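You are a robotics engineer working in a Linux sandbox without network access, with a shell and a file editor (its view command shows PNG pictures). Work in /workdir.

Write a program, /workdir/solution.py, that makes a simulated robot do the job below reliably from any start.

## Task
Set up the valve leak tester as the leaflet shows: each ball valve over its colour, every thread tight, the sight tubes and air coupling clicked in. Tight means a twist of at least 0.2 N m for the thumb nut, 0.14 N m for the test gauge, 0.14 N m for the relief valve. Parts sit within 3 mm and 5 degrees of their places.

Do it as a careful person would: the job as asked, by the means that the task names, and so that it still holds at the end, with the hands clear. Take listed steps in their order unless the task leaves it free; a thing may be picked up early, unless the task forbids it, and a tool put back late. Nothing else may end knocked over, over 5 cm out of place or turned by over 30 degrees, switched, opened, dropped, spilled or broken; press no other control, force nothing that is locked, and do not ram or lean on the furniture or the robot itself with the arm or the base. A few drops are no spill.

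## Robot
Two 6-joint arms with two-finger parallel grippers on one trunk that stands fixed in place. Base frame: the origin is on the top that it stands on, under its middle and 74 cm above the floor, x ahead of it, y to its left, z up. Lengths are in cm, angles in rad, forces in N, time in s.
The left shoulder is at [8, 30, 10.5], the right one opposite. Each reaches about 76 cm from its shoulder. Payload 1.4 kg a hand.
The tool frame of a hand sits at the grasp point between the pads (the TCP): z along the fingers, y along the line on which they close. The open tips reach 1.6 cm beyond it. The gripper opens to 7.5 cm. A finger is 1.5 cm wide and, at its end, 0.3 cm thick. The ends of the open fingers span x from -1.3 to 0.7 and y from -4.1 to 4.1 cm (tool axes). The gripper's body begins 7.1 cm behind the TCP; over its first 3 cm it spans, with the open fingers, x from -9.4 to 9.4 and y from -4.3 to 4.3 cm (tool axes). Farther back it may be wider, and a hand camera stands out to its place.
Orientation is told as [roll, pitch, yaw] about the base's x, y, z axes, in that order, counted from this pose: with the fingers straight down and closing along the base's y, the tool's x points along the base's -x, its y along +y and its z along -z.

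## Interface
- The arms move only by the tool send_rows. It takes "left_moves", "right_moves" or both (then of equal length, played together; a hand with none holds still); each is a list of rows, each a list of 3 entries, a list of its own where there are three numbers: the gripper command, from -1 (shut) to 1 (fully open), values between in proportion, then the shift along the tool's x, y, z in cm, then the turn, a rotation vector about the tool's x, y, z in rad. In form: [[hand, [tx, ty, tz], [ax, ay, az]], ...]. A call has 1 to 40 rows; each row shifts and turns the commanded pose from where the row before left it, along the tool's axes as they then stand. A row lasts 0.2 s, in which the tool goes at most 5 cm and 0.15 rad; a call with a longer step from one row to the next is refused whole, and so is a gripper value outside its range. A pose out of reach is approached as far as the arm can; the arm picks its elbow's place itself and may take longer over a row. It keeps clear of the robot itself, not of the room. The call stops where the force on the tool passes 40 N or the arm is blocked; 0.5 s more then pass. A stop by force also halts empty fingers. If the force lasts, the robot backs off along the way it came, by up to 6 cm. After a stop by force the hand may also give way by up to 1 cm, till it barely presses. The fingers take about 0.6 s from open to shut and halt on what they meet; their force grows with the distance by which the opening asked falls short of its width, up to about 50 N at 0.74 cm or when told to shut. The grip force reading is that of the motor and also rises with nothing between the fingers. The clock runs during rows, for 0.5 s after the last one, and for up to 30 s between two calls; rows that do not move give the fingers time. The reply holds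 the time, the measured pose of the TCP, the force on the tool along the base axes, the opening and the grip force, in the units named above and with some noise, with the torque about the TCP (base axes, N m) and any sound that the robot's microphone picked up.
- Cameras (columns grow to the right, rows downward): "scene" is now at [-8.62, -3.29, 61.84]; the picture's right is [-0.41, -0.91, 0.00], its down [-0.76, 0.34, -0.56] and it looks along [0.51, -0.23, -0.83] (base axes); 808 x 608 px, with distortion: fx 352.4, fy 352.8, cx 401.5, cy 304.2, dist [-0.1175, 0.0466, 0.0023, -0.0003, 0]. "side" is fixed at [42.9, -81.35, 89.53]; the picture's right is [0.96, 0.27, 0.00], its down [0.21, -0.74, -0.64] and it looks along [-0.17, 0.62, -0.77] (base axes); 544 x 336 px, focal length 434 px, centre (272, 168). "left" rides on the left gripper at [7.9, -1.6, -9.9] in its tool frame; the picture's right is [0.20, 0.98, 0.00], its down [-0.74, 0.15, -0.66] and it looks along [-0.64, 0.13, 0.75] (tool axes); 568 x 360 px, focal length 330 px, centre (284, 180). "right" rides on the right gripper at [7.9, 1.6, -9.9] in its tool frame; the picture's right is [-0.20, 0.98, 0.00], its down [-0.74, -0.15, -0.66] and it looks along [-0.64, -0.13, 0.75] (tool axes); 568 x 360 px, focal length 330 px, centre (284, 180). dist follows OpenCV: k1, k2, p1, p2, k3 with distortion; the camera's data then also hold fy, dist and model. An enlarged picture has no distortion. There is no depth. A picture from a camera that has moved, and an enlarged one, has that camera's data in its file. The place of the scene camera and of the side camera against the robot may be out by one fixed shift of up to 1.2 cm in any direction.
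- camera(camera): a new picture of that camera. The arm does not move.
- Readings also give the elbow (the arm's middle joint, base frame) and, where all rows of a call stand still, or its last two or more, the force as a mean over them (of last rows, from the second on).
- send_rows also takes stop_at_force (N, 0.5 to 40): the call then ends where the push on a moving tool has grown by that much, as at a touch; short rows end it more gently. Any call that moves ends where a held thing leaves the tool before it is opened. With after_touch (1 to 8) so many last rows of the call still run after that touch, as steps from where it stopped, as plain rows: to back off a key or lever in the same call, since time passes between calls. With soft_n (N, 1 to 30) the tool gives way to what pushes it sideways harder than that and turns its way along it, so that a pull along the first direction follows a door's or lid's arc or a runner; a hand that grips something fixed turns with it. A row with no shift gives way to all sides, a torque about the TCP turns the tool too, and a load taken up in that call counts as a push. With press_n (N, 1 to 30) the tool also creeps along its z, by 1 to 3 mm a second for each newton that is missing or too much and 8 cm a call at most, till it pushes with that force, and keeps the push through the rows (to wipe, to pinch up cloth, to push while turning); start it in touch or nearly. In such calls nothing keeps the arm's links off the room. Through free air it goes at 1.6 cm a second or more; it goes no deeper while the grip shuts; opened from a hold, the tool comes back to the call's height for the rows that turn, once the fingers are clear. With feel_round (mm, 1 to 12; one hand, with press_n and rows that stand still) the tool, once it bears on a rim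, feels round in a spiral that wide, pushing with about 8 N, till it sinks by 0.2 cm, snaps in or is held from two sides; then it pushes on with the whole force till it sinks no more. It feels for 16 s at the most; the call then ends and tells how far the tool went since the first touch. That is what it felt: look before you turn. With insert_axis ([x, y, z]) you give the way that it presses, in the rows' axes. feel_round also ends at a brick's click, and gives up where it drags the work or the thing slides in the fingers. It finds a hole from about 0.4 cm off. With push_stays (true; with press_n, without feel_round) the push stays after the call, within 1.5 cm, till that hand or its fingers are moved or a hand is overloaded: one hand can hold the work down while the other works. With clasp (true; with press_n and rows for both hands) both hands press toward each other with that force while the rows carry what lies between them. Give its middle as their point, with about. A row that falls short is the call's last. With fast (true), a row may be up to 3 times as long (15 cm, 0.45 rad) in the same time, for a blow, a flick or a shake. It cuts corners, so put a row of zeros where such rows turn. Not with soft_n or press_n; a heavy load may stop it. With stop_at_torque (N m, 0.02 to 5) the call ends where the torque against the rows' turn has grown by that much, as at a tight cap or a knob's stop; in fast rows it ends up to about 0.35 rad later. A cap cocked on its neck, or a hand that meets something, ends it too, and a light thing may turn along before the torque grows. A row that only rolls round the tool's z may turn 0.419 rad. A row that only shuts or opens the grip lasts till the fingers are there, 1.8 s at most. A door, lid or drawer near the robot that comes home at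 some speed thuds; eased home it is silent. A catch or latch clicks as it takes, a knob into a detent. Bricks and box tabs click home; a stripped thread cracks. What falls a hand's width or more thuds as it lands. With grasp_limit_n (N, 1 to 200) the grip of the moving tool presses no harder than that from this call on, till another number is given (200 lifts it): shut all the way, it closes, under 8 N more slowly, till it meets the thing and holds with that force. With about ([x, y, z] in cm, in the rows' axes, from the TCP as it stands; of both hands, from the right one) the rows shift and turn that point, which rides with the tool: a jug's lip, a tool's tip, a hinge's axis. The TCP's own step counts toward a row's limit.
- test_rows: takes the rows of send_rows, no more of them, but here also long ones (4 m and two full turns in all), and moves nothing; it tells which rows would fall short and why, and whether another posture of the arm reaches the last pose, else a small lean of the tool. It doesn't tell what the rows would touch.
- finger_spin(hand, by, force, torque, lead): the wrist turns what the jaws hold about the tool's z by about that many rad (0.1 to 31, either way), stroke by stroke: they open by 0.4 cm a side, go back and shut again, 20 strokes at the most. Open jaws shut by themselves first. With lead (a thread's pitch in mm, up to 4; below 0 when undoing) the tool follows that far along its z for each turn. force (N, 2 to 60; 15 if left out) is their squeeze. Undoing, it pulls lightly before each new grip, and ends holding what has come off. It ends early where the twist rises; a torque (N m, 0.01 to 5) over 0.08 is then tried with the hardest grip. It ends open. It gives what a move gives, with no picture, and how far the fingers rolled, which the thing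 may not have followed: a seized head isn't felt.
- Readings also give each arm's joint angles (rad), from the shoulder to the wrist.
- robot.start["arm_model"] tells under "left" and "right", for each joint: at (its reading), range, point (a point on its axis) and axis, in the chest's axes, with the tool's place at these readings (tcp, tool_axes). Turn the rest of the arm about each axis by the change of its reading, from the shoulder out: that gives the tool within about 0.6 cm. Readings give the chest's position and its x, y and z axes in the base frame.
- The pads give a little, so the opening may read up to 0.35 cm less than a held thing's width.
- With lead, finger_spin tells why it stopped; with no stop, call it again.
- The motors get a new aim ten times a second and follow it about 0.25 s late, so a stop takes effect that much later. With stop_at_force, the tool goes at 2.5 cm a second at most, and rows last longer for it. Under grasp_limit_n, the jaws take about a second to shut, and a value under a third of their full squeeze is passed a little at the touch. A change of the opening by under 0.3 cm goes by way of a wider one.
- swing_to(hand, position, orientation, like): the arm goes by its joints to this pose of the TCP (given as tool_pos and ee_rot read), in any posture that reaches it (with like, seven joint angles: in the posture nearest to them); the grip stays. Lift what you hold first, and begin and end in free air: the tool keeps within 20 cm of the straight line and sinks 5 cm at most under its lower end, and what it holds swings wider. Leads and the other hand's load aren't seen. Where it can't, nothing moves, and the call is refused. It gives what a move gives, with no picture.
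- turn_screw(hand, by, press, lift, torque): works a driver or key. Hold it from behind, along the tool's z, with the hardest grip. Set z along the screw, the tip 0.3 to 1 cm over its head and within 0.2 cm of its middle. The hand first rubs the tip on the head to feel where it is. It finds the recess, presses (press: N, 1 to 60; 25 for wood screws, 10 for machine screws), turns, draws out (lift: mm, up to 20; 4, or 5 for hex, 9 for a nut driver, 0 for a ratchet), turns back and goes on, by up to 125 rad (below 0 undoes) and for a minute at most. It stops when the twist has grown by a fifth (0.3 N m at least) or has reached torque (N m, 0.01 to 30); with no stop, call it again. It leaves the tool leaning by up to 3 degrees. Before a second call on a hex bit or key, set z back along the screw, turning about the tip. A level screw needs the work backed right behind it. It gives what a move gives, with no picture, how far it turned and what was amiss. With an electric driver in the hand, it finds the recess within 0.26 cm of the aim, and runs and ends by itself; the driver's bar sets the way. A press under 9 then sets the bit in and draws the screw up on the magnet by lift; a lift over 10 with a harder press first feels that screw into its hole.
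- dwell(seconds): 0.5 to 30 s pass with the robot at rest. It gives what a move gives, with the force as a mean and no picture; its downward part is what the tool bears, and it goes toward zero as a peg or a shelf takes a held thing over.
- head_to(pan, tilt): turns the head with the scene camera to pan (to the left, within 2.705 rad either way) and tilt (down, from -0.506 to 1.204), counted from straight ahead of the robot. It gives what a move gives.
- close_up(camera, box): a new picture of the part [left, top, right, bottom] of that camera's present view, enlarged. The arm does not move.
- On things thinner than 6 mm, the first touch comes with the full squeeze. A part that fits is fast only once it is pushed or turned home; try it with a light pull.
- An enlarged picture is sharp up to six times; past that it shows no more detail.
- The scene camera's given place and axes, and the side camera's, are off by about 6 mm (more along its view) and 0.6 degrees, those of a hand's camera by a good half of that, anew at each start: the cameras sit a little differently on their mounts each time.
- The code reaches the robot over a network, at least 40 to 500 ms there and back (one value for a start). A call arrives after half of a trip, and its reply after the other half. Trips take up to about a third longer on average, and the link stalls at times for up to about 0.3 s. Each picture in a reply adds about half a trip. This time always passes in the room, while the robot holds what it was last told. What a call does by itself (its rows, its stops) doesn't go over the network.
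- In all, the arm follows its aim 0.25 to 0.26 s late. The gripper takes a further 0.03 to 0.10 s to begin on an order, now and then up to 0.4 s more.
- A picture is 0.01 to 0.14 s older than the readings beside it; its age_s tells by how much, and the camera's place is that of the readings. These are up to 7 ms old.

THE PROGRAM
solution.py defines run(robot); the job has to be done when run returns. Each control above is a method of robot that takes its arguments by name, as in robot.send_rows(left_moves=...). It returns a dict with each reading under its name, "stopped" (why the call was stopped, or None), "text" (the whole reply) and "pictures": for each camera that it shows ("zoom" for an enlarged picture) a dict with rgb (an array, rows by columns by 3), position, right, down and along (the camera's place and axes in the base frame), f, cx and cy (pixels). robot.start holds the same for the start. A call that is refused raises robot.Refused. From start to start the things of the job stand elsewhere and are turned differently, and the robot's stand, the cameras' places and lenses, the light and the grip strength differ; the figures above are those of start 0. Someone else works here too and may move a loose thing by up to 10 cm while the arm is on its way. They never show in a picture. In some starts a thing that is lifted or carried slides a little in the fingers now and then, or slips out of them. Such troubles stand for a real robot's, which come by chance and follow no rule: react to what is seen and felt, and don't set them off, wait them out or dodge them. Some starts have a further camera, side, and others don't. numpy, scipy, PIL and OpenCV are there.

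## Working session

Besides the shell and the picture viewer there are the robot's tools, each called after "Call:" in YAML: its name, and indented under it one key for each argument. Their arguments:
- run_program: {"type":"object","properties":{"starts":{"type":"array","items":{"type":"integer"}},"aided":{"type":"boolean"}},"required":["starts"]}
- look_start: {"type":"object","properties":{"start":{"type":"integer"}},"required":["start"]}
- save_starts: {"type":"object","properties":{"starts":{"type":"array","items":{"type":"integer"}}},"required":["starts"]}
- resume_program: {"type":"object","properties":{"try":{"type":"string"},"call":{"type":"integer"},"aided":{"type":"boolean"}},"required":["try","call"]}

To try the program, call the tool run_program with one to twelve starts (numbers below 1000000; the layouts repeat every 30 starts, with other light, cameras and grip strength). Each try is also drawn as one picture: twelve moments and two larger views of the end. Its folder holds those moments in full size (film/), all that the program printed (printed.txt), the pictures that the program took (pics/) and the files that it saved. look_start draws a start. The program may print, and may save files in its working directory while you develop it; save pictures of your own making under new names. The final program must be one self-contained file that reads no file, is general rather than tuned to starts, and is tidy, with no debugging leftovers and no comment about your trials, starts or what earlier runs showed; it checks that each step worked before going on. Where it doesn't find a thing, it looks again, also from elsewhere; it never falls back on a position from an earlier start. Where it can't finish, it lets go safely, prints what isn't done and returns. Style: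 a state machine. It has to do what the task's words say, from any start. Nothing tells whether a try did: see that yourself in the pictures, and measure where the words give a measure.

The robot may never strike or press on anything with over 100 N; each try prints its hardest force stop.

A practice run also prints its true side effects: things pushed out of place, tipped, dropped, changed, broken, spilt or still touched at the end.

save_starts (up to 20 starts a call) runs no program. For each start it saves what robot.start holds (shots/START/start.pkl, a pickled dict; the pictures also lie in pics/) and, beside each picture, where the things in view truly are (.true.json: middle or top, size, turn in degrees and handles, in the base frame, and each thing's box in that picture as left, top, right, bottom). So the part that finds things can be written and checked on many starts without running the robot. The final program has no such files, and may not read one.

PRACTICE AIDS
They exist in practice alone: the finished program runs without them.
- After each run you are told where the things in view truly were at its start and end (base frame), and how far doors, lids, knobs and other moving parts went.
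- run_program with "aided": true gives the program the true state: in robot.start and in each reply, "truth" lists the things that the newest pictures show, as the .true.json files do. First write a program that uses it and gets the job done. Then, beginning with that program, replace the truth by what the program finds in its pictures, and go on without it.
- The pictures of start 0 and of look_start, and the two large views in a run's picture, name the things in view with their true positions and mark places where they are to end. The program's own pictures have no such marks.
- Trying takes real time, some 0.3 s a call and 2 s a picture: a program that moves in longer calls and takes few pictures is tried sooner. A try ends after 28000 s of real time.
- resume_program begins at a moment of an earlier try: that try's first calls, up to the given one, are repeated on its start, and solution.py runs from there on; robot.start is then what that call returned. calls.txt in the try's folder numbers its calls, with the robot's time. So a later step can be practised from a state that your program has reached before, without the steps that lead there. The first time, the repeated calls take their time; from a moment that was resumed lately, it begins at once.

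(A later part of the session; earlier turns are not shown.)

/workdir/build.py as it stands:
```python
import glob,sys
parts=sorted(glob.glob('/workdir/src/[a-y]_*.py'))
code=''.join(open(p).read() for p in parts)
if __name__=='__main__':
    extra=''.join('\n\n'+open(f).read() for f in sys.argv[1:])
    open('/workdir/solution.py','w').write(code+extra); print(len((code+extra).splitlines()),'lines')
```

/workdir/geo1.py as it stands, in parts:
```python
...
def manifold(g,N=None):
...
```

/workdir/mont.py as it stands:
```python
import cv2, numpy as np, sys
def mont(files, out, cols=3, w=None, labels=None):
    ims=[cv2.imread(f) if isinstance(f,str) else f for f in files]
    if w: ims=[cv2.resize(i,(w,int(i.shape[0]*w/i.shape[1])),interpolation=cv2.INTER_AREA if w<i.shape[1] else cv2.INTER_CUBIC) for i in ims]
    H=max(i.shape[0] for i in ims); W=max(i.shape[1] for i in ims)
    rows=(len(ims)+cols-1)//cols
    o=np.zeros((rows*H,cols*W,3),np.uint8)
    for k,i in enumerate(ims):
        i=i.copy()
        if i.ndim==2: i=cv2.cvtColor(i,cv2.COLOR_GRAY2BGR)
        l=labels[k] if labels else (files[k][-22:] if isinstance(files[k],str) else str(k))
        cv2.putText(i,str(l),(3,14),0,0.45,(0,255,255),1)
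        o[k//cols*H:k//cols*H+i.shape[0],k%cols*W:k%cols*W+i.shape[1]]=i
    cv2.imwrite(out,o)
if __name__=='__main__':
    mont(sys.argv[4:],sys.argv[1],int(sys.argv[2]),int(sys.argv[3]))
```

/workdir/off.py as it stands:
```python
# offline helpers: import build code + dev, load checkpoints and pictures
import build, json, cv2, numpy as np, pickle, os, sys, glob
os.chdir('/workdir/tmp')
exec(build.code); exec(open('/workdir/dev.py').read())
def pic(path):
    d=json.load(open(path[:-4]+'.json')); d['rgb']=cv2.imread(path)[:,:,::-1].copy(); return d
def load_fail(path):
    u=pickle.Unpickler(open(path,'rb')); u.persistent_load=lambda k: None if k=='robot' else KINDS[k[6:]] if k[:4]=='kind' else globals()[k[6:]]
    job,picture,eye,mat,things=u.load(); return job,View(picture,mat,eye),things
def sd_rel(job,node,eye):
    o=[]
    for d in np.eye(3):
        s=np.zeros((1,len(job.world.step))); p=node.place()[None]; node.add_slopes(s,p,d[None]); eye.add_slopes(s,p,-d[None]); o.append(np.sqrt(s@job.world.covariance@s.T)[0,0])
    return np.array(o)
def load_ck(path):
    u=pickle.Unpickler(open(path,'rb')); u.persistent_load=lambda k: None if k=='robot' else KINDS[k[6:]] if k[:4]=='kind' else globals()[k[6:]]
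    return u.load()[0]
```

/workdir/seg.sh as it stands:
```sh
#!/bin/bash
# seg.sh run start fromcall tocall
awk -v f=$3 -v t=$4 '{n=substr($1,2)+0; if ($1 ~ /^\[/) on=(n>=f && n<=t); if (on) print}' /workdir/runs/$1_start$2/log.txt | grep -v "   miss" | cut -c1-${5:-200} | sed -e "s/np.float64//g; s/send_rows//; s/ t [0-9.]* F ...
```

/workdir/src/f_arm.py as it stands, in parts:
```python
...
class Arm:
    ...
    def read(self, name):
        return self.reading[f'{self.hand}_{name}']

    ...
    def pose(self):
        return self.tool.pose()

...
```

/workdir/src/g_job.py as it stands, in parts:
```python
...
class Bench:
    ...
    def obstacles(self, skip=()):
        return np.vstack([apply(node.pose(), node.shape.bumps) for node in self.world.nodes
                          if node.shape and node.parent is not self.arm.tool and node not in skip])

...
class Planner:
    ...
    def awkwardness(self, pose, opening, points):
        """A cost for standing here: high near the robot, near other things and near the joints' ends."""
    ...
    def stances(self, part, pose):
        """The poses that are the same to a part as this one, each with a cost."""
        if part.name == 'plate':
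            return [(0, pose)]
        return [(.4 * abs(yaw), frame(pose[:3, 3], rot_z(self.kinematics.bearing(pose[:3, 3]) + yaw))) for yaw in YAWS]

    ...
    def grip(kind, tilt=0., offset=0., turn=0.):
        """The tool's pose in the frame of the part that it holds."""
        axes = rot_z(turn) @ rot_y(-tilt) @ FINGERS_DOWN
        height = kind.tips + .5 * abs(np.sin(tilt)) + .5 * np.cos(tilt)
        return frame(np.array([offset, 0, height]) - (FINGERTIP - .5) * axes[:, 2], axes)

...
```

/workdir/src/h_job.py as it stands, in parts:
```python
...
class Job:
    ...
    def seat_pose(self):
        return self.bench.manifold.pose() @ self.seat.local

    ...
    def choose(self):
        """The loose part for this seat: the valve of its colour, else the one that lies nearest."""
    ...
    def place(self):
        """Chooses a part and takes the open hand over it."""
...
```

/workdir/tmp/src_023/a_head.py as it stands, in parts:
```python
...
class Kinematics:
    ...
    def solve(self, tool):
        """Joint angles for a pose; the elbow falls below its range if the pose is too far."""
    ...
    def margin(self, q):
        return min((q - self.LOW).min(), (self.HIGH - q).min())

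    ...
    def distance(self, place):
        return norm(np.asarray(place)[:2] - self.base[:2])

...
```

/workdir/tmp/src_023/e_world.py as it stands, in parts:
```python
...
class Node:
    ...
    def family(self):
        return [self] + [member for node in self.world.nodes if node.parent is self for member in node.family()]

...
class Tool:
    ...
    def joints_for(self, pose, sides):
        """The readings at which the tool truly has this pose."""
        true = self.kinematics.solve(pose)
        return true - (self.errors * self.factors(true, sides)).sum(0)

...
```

```bash
cd /workdir && ./seg.sh 024 6 563 614 190 | grep -v TRUTH | grep -v "fit .* finger"
```

```text
563 fit 134 manifold 12 0.820 rate [0.82 0.96 404. ] moved [-0.11 -0.02 0.05] 0.2s
563 SEATED -0.036 [1.036 6.421 0.054] 0.006
563 STATE place air coupling
563 checkpoint place
564 22 F [6.0, 0.7, 1.8] M [0.0, 0.05, 0.01] o 3.040 0.000
565 fit 135 fitting tray 2 0.670 rate [0.67 1. 93. ] moved [0.02 -0.22 0.02] 0.1s
565 STATE pick_up air coupling
566 7 F [5.2, 1.0, -0.5] M [-0.01, 0.08, 0.01] o 3.040 0.100
567 fit 136 fitting tray 2 0.620 rate [0.62 0.65 105. ] moved [0.03 0.03 -0.03] 0.1s
568 5 F [3.1, -0.4, -0.3] M [-0.04, 0.03, 0.02] o 3.040 0.100
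569 4 F [-6.6, -0.9, -0.7] M [0.05, -0.07, -0.02] o 3.040 0.000
570 5 F [5.2, 0.3, -0.4] M [-0.05, 0.03, 0.03] o 3.040 0.000
571 1 {'lim': 30.0} F [-0.9, 0.8, 0.3] M [0.0, -0.04, 0.0] o 1.720 26.000
572 6 F [-6.7, 0.2, -1.3] M [-0.02, -0.05, 0.03] o 1.720 25.900
573 fit 137 coupling 1 0.000 rate [0.44 0.7 62. ] moved [0. 0. 0.] 0.0s
573 fit 137 coupling 1 0.000 rate [0.44 0.7 62. ] moved [0. 0. 0.] 0.1s
573 fit 137 coupling 1 0.000 rate [0.44 0.7 62. ] moved [0. 0. 0.] 0.1s
573 fit 137 manifold 12 0.000 rate [0. 1. 0.] moved [0. 0. 0.] 0.0s
573 SETBACK Setback('the coupling is not seen in the fingers') ['pick_up:1654', 'look_at_held:1533']
573 STATE recover air coupling
573 
573 checkpoint recover
574 dwell {'seconds': 0.5} F [-7.5, -0.1, -1.6] M [-0.03, -0.08, 0.03] o 1.720 26.200
575 swing_to F [-3.7, -0.8, -0.7] M [0.01, 0.02, -0.03] o 1.720 25.900
576 5 F [-7.2, 0.8, -1.9] M [0.07, -0.06, -0.02] o 1.720 26.500
577 fit 138 coupling 1 0.000 rate [0.44 0.71 62. ] moved [0. 0. 0.] 0.0s
577 fit 138 coupling 1 0.000 rate [0.44 0.71 62. ] moved [0. 0. 0.] 0.0s
577 fit 138 coupling 1 0.000 rate [0.44 0.71 62. ] moved [0. 0. 0.] 0.0s
577 fit 138 manifold 12 0.000 rate [0. 1. 0.] moved [0. 0. 0.] 0.0s
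577 SETBACK Setback('the coupling is not seen in the fingers') ['recover:1773', 'look_at_held:1533']
577 STATE recover air coupling
577 
577 checkpoint recover
578 dwell {'seconds': 0.5} F [-6.6, -0.3, -1.8] M [0.01, -0.03, -0.06] o 1.720 26.500
579 swing_to F [1.7, 0.4, 2.0] M [0.0, -0.03, 0.01] o 1.720 26.300
580 4 F [-5.3, 0.1, -1.0] M [0.01, 0.0, 0.03] o 1.720 26.300
581 fit 139 coupling 1 0.000 rate [0.46 0.7 62. ] moved [0. 0. 0.] 0.0s
581 fit 139 coupling 1 0.550 rate [0.46 0.7 62. ] moved [0. 0. 0.] 0.1s
581 fit 139 coupling 1 0.000 rate [0.46 0.7 62. ] moved [0. 0. 0.] 0.1s
581 fit 139 manifold 12 0.000 rate [0. 1. 0.] moved [0. 0. 0.] 0.0s
581 SETBACK Setback('the coupling is not seen in the fingers') ['recover:1773', 'look_at_held:1533']
581 STATE recover air coupling
581 
581 checkpoint recover
582 dwell {'seconds': 0.5} F [-5.8, -0.2, -0.8] M [0.01, -0.04, -0.01] o 1.720 26.500
583 swing_to F [3.8, -0.5, 1.9] M [0.01, 0.06, -0.01] o 1.720 26.400
584 4 F [-2.6, -0.6, -0.8] M [0.0, -0.05, -0.03] o 1.720 26.100
585 fit 140 coupling 1 0.000 rate [0.46 0.68 62. ] moved [0. 0. 0.] 0.1s
585 fit 140 coupling 1 0.000 rate [0.46 0.68 62. ] moved [0. 0. 0.] 0.2s
585 fit 140 coupling 1 0.560 rate [0.56 0.73 69. ] moved [0.04 -0.04 -0.06] 0.1s
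585 fit 140 manifold 12 0.000 rate [0. 1. 0.] moved [0. 0. 0.] 0.0s
585 STATE carry air coupling
586 swing_to F [-3.2, -0.4, -1.3] M [0.04, -0.08, 0.0] o 1.720 26.000
587 24 F [0.0, -1.3, 0.5] M [-0.04, 0.06, 0.06] o 1.720 26.000
588 fit 141 coupling 1 0.000 rate [0.63 0.24 68. ] moved [0. 0. 0.] 0.0s
588 fit 141 coupling 1 0.650 rate [0.63 0.24 68. ] moved [0. 0. 0.] 0.1s
588 fit 141 coupling 1 0.650 rate [0.65 1. 67. ] moved [-0.05 -0.03 -0.01] 0.0s
588 fit 141 manifold 12 0.000 rate [0.31 0.54 291. ] moved [0. 0. 0.] 0.2s
588 STATE align air coupling
589 5 F [0.6, -0.1, 2.0] M [-0.01, 0.08, -0.02] o 1.720 26.200
589 OFF 1.500 [-0.159 -0.077 1.26 ] lean 0.014 held [0.851 -0.044 2.756]
590 fit 142 coupling 1 0.630 rate [0.63 1. 67. ] moved [0. 0. 0.] 0.0s
590 fit 142 coupling 1 0.590 rate [0.63 1. 67. ] moved [0. 0. 0.] 0.0s
590 fit 142 coupling 1 0.630 rate [0.63 1. 67. ] moved [-0.02 -0.01 -0. ] 0.0s
590 fit 142 manifold 12 0.000 rate [0.35 0.52 299. ] moved [0. 0. 0.] 0.2s
591 4 F [0.5, -1.0, 1.2] M [-0.02, 0.04, 0.07] o 1.720 26.700
592 3 F [-0.5, 0.3, -2.4] M [-0.01, -0.04, 0.0] o 1.720 26.700
593 4 F [0.4, -0.2, -2.1] M [0.0, 0.01, 0.0] o 1.720 26.200
593 STATE insert air coupling
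594 4 F [-1.9, 0.2, 3.5] M [-0.11, 0.12, -0.01] o 1.720 26.700
594 OFF 0.550 [0.013 0.001 0.551] lean 0.008 held [0.868 -0.043 2.738]
594 STATE click air coupling
595 4 F [-2.0, -0.3, 7.3] M [0.02, 0.07, 0.02] o 1.720 26.300
595 OFF 0.301 [-0.148 0.149 0.406] lean 0.007 held [0.868 -0.043 2.738]
596 4 F [-3.7, -1.1, 9.6] M [-0.03, -0.17, -0.04] o 1.720 26.200
596 OFF 0.156 [-0.211 0.015 0.194] lean 0.004 held [0.868 -0.043 2.738]
597 4 F [-1.5, 0.2, 14.7] M [0.04, -0.06, 0.01] o 1.720 26.300
597 OFF -0.056 [-0.539 -0.116 -0.445] lean 0.023 held [0.868 -0.043 2.738]
598 5 F [-2.8, -0.9, 6.6] M [-0.06, 0.14, -0.02] o 1.720 26.100 stops so far: 1 stopped in row 5 (right hand): the arm was blocked; the commanded pose is now t
598 SETBACK Setback('the arm was stopped on its way') ['click:1696', '_bring:1891', 'bring_to:1558', 'go:1032']
598 STATE recover air coupling
598 
598 checkpoint recover
599 dwell {'seconds': 0.5} F [-1.7, -0.1, 3.2] M [-0.02, 0.05, -0.01] o 1.720 26.200 stops so far: 1
600 swing_to F [-1.4, -0.3, 1.9] M [-0.04, 0.16, 0.04] o 1.720 26.600 stops so far: 1
601 5 F [0.7, -0.5, -2.0] M [0.05, -0.07, 0.02] o 1.720 25.900 stops so far: 1
602 fit 143 coupling 1 0.580 rate [0.4 1. 67. ] moved [0. 0. 0.] 0.0s
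602 fit 143 coupling 1 0.610 rate [0.4 1. 67. ] moved [0. 0. 0.] 0.1s
602 fit 143 coupling 1 0.580 rate [0.58 1. 67. ] moved [-0.04 -0.01 0.09] 0.0s
602 fit 143 manifold 12 0.000 rate [0.28 0.58 290. ] moved [0. 0. 0.] 0.2s
602 STATE carry air coupling
603 11 F [0.0, 0.3, 0.8] M [-0.01, 0.05, 0.04] o 1.720 26.700 stops so far: 1
604 fit 144 coupling 1 0.590 rate [0.56 1. 67. ] moved [0. 0. 0.] 0.0s
604 fit 144 coupling 1 0.000 rate [0.56 1. 67. ] moved [0. 0. 0.] 0.0s
604 fit 144 coupling 1 0.590 rate [0.59 1. 67. ] moved [-0.01 0. 0.02] 0.0s
604 fit 144 manifold 12 0.000 rate [0.34 0.54 288. ] moved [0. 0. 0.] 0.2s
604 STATE align air coupling
605 4 F [0.8, -1.2, 1.2] M [-0.03, 0.03, 0.02] o 1.720 26.400 stops so far: 1
605 OFF 1.500 [-0.064 -0.03 1.424] lean 0.003 held [0.814 -0.03 2.628]
606 fit 145 coupling 1 0.620 rate [0.61 1. 67. ] moved [0. 0. 0.] 0.0s
606 fit 145 coupling 1 0.600 rate [0.61 1. 67. ] moved [0. 0. 0.] 0.1s
606 fit 145 coupling 1 0.620 rate [0.62 1. 67. ] moved [0.01 0.01 0.01] 0.1s
606 fit 145 manifold 12 0.000 rate [0.34 0.48 296. ] moved [0. 0. 0.] 0.3s
607 3 F [-0.9, 0.6, 1.3] M [-0.01, 0.02, -0.02] o 1.720 25.900 stops so far: 1
608 4 F [0.8, 0.8, -1.5] M [-0.04, 0.0, -0.05] o 1.720 26.400 stops so far: 1
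608 STATE insert air coupling
609 4 F [-4.1, -0.1, 2.8] M [0.04, 0.04, -0.03] o 1.720 26.100 stops so far: 1
609 OFF 0.584 [0.04 -0.012 0.638] lean 0.008 held [0.805 -0.027 2.63 ]
609 STATE click air coupling
610 4 F [-3.4, -1.2, 6.7] M [-0.01, -0.04, 0.03] o 1.720 26.500 stops so far: 1
610 OFF 0.388 [-0.103 -0.004 0.461] lean 0.002 held [0.805 -0.027 2.63 ]
611 4 F [-5.3, -2.6, 14.2] M [0.02, -0.14, 0.04] o 1.720 26.600 stops so far: 1
611 OFF 0.211 [-0.274 0.079 0.289] lean 0.007 held [0.805 -0.027 2.63 ]
612 5 F [-3.7, 0.0, 17.8] M [0.02, -0.08, -0.08] o 1.720 26.100 stops so far: 1
612 OFF 0.039 [-0.808 -0.262 -0.689] lean 0.040 held [0.805 -0.027 2.63 ]
613 6 F [-4.2, -0.4, 20.5] M [0.01, -0.27, 0.03] o 1.720 25.800 stops so far: 1
613 OFF -0.100 [-1.11 -0.345 -1.102] lean 0.048 held [0.805 -0.027 2.63 ]
614 6 F [-5.0, -2.0, 8.1] M [-0.05, 0.08, -0.04] o 1.720 26.100 stops so far: 2 stopped in row 6 (right hand): the arm was blocked; the commanded pose is now t
614 SETBACK Setback('the arm was stopped on its way') ['click:1696', '_bring:1891', 'bring_to:1558', 'go:1032']
614 STATE recover air coupling
614 
614 checkpoint recover
```

```bash
cd /workdir && python3 mont.py tmp/m.png 2 850 runs/024_start6/v{134,136,137,141,142,145}.jpg
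```

```text
(no output)
```

View /workdir/tmp/m.png

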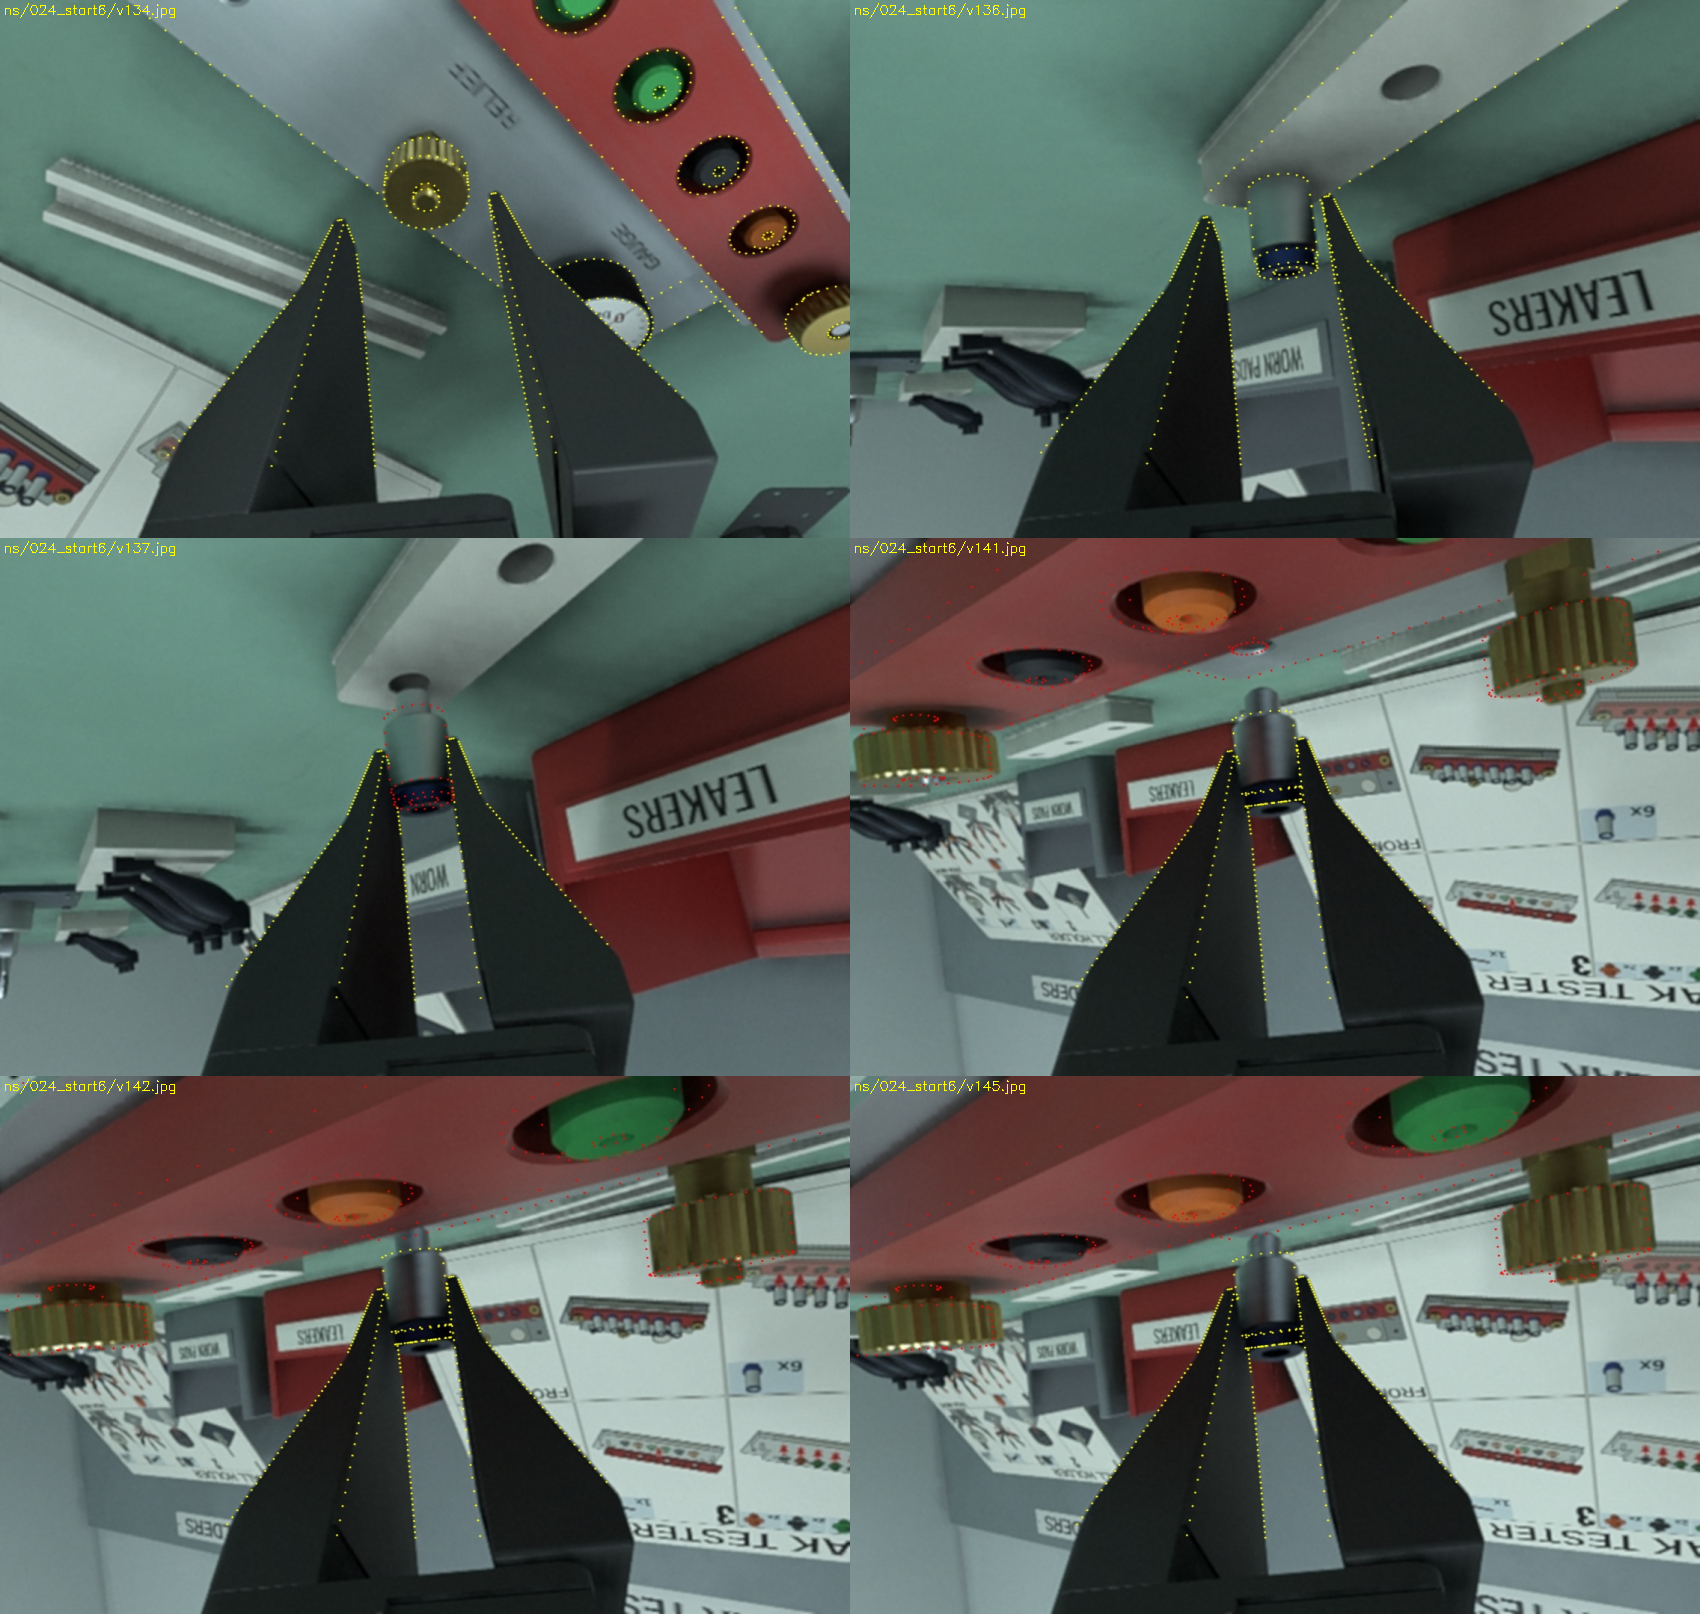

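```bash
cd /workdir && python3 mock.py 0 6 7 11 2>&1 | cut -c1-400; cat > t11.py <<'EOF'
exec(open('off.py').read())
job=load_ck('/workdir/runs/024_start6/ck_563_place.pkl'); P=job.planner; b=job.bench; k=job.arm.kinematics
part=job.choose(); print(part.place(),k.distance(part.place()),job.seat_pose()[:3,3],k.distance(job.seat_pose()[:3,3]), b.manifold.pose().round(2))
pts=b.obstacles(skip=[part])
for t in (.45,.6,.675,.75,.82,.9):
    g=P.grip(part.kind,t)
    print(t,'take',[round(float(P.awkwardness(s@g,part.kind.opening,pts)),1) for c,s in P.stances(part,part.pose())][8:15], k.margin(job.arm.tool.joints_for(P.stances(part,part.pose())[11][1]@g,np.zeros(6))), k.solve(P.stances(part,part.pose())[11][1]@g))
    print('  place',[round(float(P.awkwardness(s@g,part.kind.opening,pts)),1) for c,s in P.stances(part,job.seat_pose())])
print([ (n.name,n.place().round(1),round(float(k.distance(n.place())))) for n in b.trays+b.trays[2].family()+[b.plate]])
EOF
python3 t11.py
```

```text
0 right r [28, 30, 37, 34, 36, 39] trays [19, 36, 56, 34, 47, 46]
The leak tester is set up.
    349 calls 3553 rows 160 pics 20s {'self': (2.3, 'ball valve 6', 'pick_up'), 'wall': (1.8, 'clamp plate', 'pick_up'), 'finger': (0.4, 'ball valve 6', 'insert'), 'body': (3.7, 'air coupling', 'insert')} valve:-0.15 plate:-0.15/-0.2 gauge:0.45 relie:0.30 coupl:0.75
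6 right r [30, 29, 35, 35, 36, 38] trays [17, 37, 56, 45, 36, 45]
The leak tester is set up.
    351 calls 3529 rows 161 pics 19s {'self': (2.7, 'ball valve 4', 'pick_up'), 'finger': (0.4, 'ball valve 6', 'insert'), 'body': (4.3, 'air coupling', 'insert'), 'wall': (2.5, 'ball valve 5', 'pick_up')} plate:-0.15/-0.2 gauge:0.45 relie:0.45 coupl:0.60
7 right r [29, 27, 32, 33, 34, 36] trays [19, 36, 42, 49, 38, 47]
The leak tester is set up.
    349 calls 3593 rows 160 pics 16s {'self': (2.0, 'ball valve 6', 'pick_up'), 'finger': (0.4, 'ball valve 6', 'insert'), 'body': (3.0, 'air coupling', 'pick_up'), 'wall': (2.4, 'clamp plate', 'pick_up')} valve:-0.15 nut:0.15
11 right r [27, 29, 36, 33, 35, 38] trays [16, 34, 51, 33, 47, 48]
The leak tester is set up.
    347 calls 3502 rows 161 pics 15s {'self': (2.2, 'ball valve 5', 'pick_up'), 'finger': (0.4, 'ball valve 4', 'insert'), 'body': (3.4, 'clamp plate', 'insert'), 'wall': (2.3, 'clamp plate', 'place')} plate:-0.30/-0.4 nut:0.15 gauge:0.30 relie:0.15 coupl:0.45
[ 64.628 -26.707   1.625] 58.72042409225936 [ 39.279 -15.647   2.724] 36.24239188917047 [[  0.71   0.7    0.01  28.78]
 [ -0.7    0.71  -0.   -14.36]
 [ -0.01  -0.     1.     2.79]
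 [  0.     0.     0.     1.  ]]
0.45 take [inf, inf, inf, inf, inf, inf, inf] -0.0478734589305882 [0.056 1.238 0.24  1.214 1.571 0.   ]
  place [inf, 0.4, 0.0, 0.0, 0.0, 0.0, 0.0, 0.0, 0.0, 0.0, 0.0, 0.0, 0.0, 0.0, 0.0, 0.0, 0.0, 0.0, 0.0, 0.0, 0.0, 0.0, inf]
0.6 take [0.0, 1.1, 0.0, 0.0, 0.0, 0.0, 0.6] 0.6254005128569846 [ 0.056  0.91   0.914  0.718  1.571 -0.   ]
  place [inf, inf, 0.0, 0.0, 0.0, 0.0, 0.0, 0.0, 0.0, 0.0, 0.0, 0.0, 0.0, 0.0, 0.0, 0.0, 0.0, 0.0, 0.0, 0.0, 0.0, 1.0, inf]
0.675 take [0.0, 0.0, 0.1, 0.0, 0.0, 0.0, 0.0] 0.8217709117916734 [0.056 0.819 1.11  0.537 1.571 0.   ]
  place [inf, inf, 0.0, 0.0, 0.0, 0.0, 0.0, 0.0, 0.0, 0.0, 0.0, 0.0, 0.0, 0.0, 0.0, 0.0, 0.0, 0.0, 0.0, 0.0, 0.0, inf, inf]
0.75 take [1.3, 0.0, 1.4, 0.0, 0.0, 1.4, 0.0] 0.9811801127425797 [ 0.056  0.751  1.269  0.371  1.571 -0.   ]
  place [inf, inf, 0.6, 0.0, 0.0, 0.0, 0.0, 0.0, 0.0, 0.0, 0.0, 0.0, 0.0, 0.0, 0.0, 0.0, 0.0, 0.0, 9.5, 7.3, 8.4, inf, inf]
0.82 take [1.4, 0.0, 1.5, 0.0, 0.0, 1.2, 0.0] 1.109262944670114 [0.056 0.701 1.398 0.223 1.571 0.   ]
  place [inf, inf, 1.2, 0.0, 5.0, 4.6, 3.9, 0.0, 0.0, 0.0, 0.0, 0.0, 0.0, 0.0, 0.0, 0.0, 0.0, 0.2, 35.5, 27.0, 32.1, inf, inf]
0.9 take [1.1, 0.0, 0.2, 0.0, 0.0, 0.0, 0.0] 1.2377868879386016 [0.056 0.658 1.526 0.058 1.571 0.   ]
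  place [inf, inf, inf, 0.0, 27.8, 20.1, 21.7, 6.8, 4.9, 0.7, 0.0, 0.0, 0.0, 0.0, 0.0, 0.0, 0.0, 0.5, 50.9, 32.4, inf, inf, inf]
[('valve tray', array([ 10. , -13.4,   2.5]), 17), ('tube tray', array([ 42.3, -34.8,   1.6]), 37), ('fitting tray', array([ 60.7, -23.6,   1.6]), 55), ('fitting tray', array([ 60.7, -23.6,   1.6]), 55), ('coupling', array([ 64.6, -26.7,   1.6]), 59), ('plate', array([ 28.8, -14.4,   3.1]), 28)]
```

View /workdir/runs/024_start6/pics/000_scene.png

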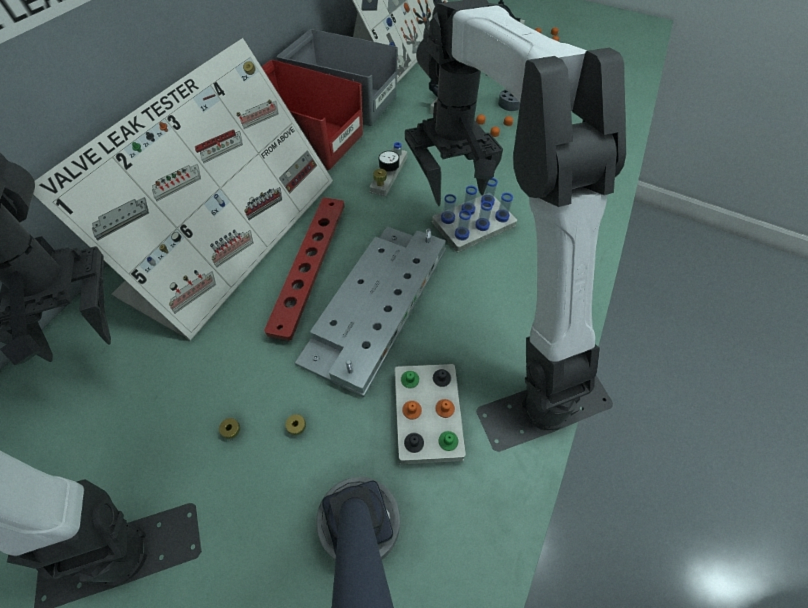

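```bash
cd /workdir && grep "plate" runs/024_start12/log.txt | grep -v TRUTH | cut -c1-200 | head -24; grep -h "fit .* plate 1" runs/024_start*/log.txt | awk '$1=="[2"||$1=="[3"||$1=="[4"||$1=="[5"||$1=="[6"||$1=="[7"' | cut -c1-110
```

```text
[2 0] search 1 plate [(0.68, [43.6, 28.9]), (0.67, [42.8, 32.9]), (0.64, [66.4, 8.5]), (0.63, [44.4, 26.1])] 0.1s
[3 0] fit 3 plate 1 0.680 rate [  0.64   0.85 219.  ] moved [ 0.04  4.32 -0.6 ] 0.7s
[126 199] STATE place clamp plate
[128 205] fit 51 plate 1 0.840 rate [  0.84   0.99 179.  ] moved [ 0.08 -0.08 -0.01] 0.1s
[128 205] STATE pick_up clamp plate
[130 208] fit 52 plate 1 0.840 rate [  0.84   0.99 167.  ] moved [ 0.01 -0.15 -0.06] 0.0s
[133 212] fit 53 plate 1 0.800 rate [  0.62   0.98 168.  ] moved [0. 0. 0.] 0.1s
[133 212] fit 53 plate 1 0.800 rate [  0.62   0.98 168.  ] moved [0. 0. 0.] 0.3s
[133 212] fit 53 plate 1 0.800 rate [  0.8    0.98 167.  ] moved [ 0.03 -0.06 -0.05] 0.1s
[133 212] STATE carry clamp plate
[135 217] fit 54 plate 1 0.750 rate [  0.75   0.99 167.  ] moved [0. 0. 0.] 0.1s
[135 217] fit 54 plate 1 0.760 rate [  0.75   0.99 167.  ] moved [0. 0. 0.] 0.3s
[135 217] fit 54 plate 1 0.750 rate [  0.75   0.99 167.  ] moved [-0.    0.   -0.02] 0.1s
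[135 217] STATE align clamp plate
[137 220] fit 55 plate 1 0.760 rate [  0.76   0.99 167.  ] moved [0. 0. 0.] 0.0s
[137 220] fit 55 plate 1 0.770 rate [  0.76   0.99 167.  ] moved [0. 0. 0.] 0.2s
[137 220] fit 55 plate 1 0.760 rate [  0.76   0.99 167.  ] moved [-0.    0.01 -0.01] 0.0s
[137 220] STATE insert clamp plate
[139 222] fit 56 plate 1 0.790 rate [  0.76   0.99 167.  ] moved [0. 0. 0.] 0.1s
[139 222] fit 56 plate 1 0.790 rate [  0.76   0.99 167.  ] moved [0. 0. 0.] 0.3s
[139 222] fit 56 plate 1 0.790 rate [  0.79   0.99 167.  ] moved [ 0.    0.01 -0.  ] 0.1s
[141 224] fit 57 plate 1 0.750 rate [  0.52   0.99 167.  ] moved [0. 0. 0.] 0.0s
[141 224] fit 57 plate 1 0.780 rate [  0.52   0.99 167.  ] moved [0. 0. 0.] 0.3s
[141 224] fit 57 plate 1 0.750 rate [  0.75   1.   165.  ] moved [0.01 0.01 0.  ] 0.0s
[2 0] fit 2 plate 1 0.000 rate [  0.21   0.75 257.  ] moved [0. 0. 0.] 0.6s
[3 0] fit 3 plate 1 0.000 rate [  0.09   0.67 292.  ] moved [0. 0. 0.] 0.5s
[4 0] fit 4 plate 1 0.000 rate [  0.09   0.67 292.  ] moved [0. 0. 0.] 0.6s
[3 0] fit 3 plate 1 0.910 rate [  0.91   1.   292.  ] moved [-0.17 -0.06  0.05] 0.6s
[3 0] fit 3 plate 1 0.680 rate [  0.64   0.85 219.  ] moved [ 0.04  4.32 -0.6 ] 0.7s
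[2 0] fit 2 plate 1 0.880 rate [  0.88   1.   244.  ] moved [ 0.17  3.79 -0.1 ] 0.6s
[2 0] fit 2 plate 1 0.880 rate [  0.87   1.   218.  ] moved [ 0.13  3.38 -0.03] 0.8s
[2 0] fit 2 plate 1 0.000 rate [  0.13   0.89 292.  ] moved [0. 0. 0.] 0.8s
[3 0] fit 3 plate 1 0.000 rate [  0.13   1.   292.  ] moved [0. 0. 0.] 0.5s
[4 0] fit 4 plate 1 0.000 rate [  0.11   0.67 292.  ] moved [0. 0. 0.] 0.5s
[5 0] fit 5 plate 1 0.000 rate [  0.15   1.   292.  ] moved [0. 0. 0.] 0.6s
[2 0] fit 2 plate 1 0.000 rate [  0.19   0.78 292.  ] moved [0. 0. 0.] 0.7s
[3 0] fit 3 plate 1 0.000 rate [  0.24   0.94 292.  ] moved [0. 0. 0.] 0.6s
[4 0] fit 4 plate 1 0.000 rate [  0.26   1.   292.  ] moved [0. 0. 0.] 0.6s
[5 0] fit 5 plate 1 0.000 rate [  0.33   1.   292.  ] moved [0. 0. 0.] 0.6s
[2 0] fit 2 plate 1 0.000 rate [  0.09   0.82 292.  ] moved [0. 0. 0.] 0.7s
[3 0] fit 3 plate 1 0.000 rate [  0.09   0.78 292.  ] moved [0. 0. 0.] 0.6s
[4 0] fit 4 plate 1 0.000 rate [  0.12   0.95 292.  ] moved [0. 0. 0.] 0.6s
[5 0] fit 5 plate 1 0.000 rate [  0.09   1.   292.  ] moved [0. 0. 0.] 0.6s
[2 0] fit 2 plate 1 0.000 rate [  0.08   0.83 292.  ] moved [0. 0. 0.] 0.6s
[3 0] fit 3 plate 1 0.000 rate [  0.09   0.67 292.  ] moved [0. 0. 0.] 0.6s
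[4 0] fit 4 plate 1 0.000 rate [  0.07   0.67 292.  ] moved [0. 0. 0.] 0.6s
[5 0] fit 5 plate 1 0.000 rate [  0.09   0.94 292.  ] moved [0. 0. 0.] 0.7s
[3 0] fit 3 plate 1 0.900 rate [  0.9   1.  292. ] moved [0.   0.02 0.07] 0.6s
[3 0] fit 3 plate 1 0.890 rate [  0.89   1.   292.  ] moved [-0.1   0.21  0.05] 0.7s
[3 0] fit 3 plate 1 0.000 rate [  0.22   0.71 240.  ] moved [0. 0. 0.] 0.6s
[4 0] fit 4 plate 1 0.000 rate [  0.14   0.62 261.  ] moved [0. 0. 0.] 0.7s
[5 0] fit 5 plate 1 0.000 rate [  0.16   1.   292.  ] moved [0. 0. 0.] 0.7s
```

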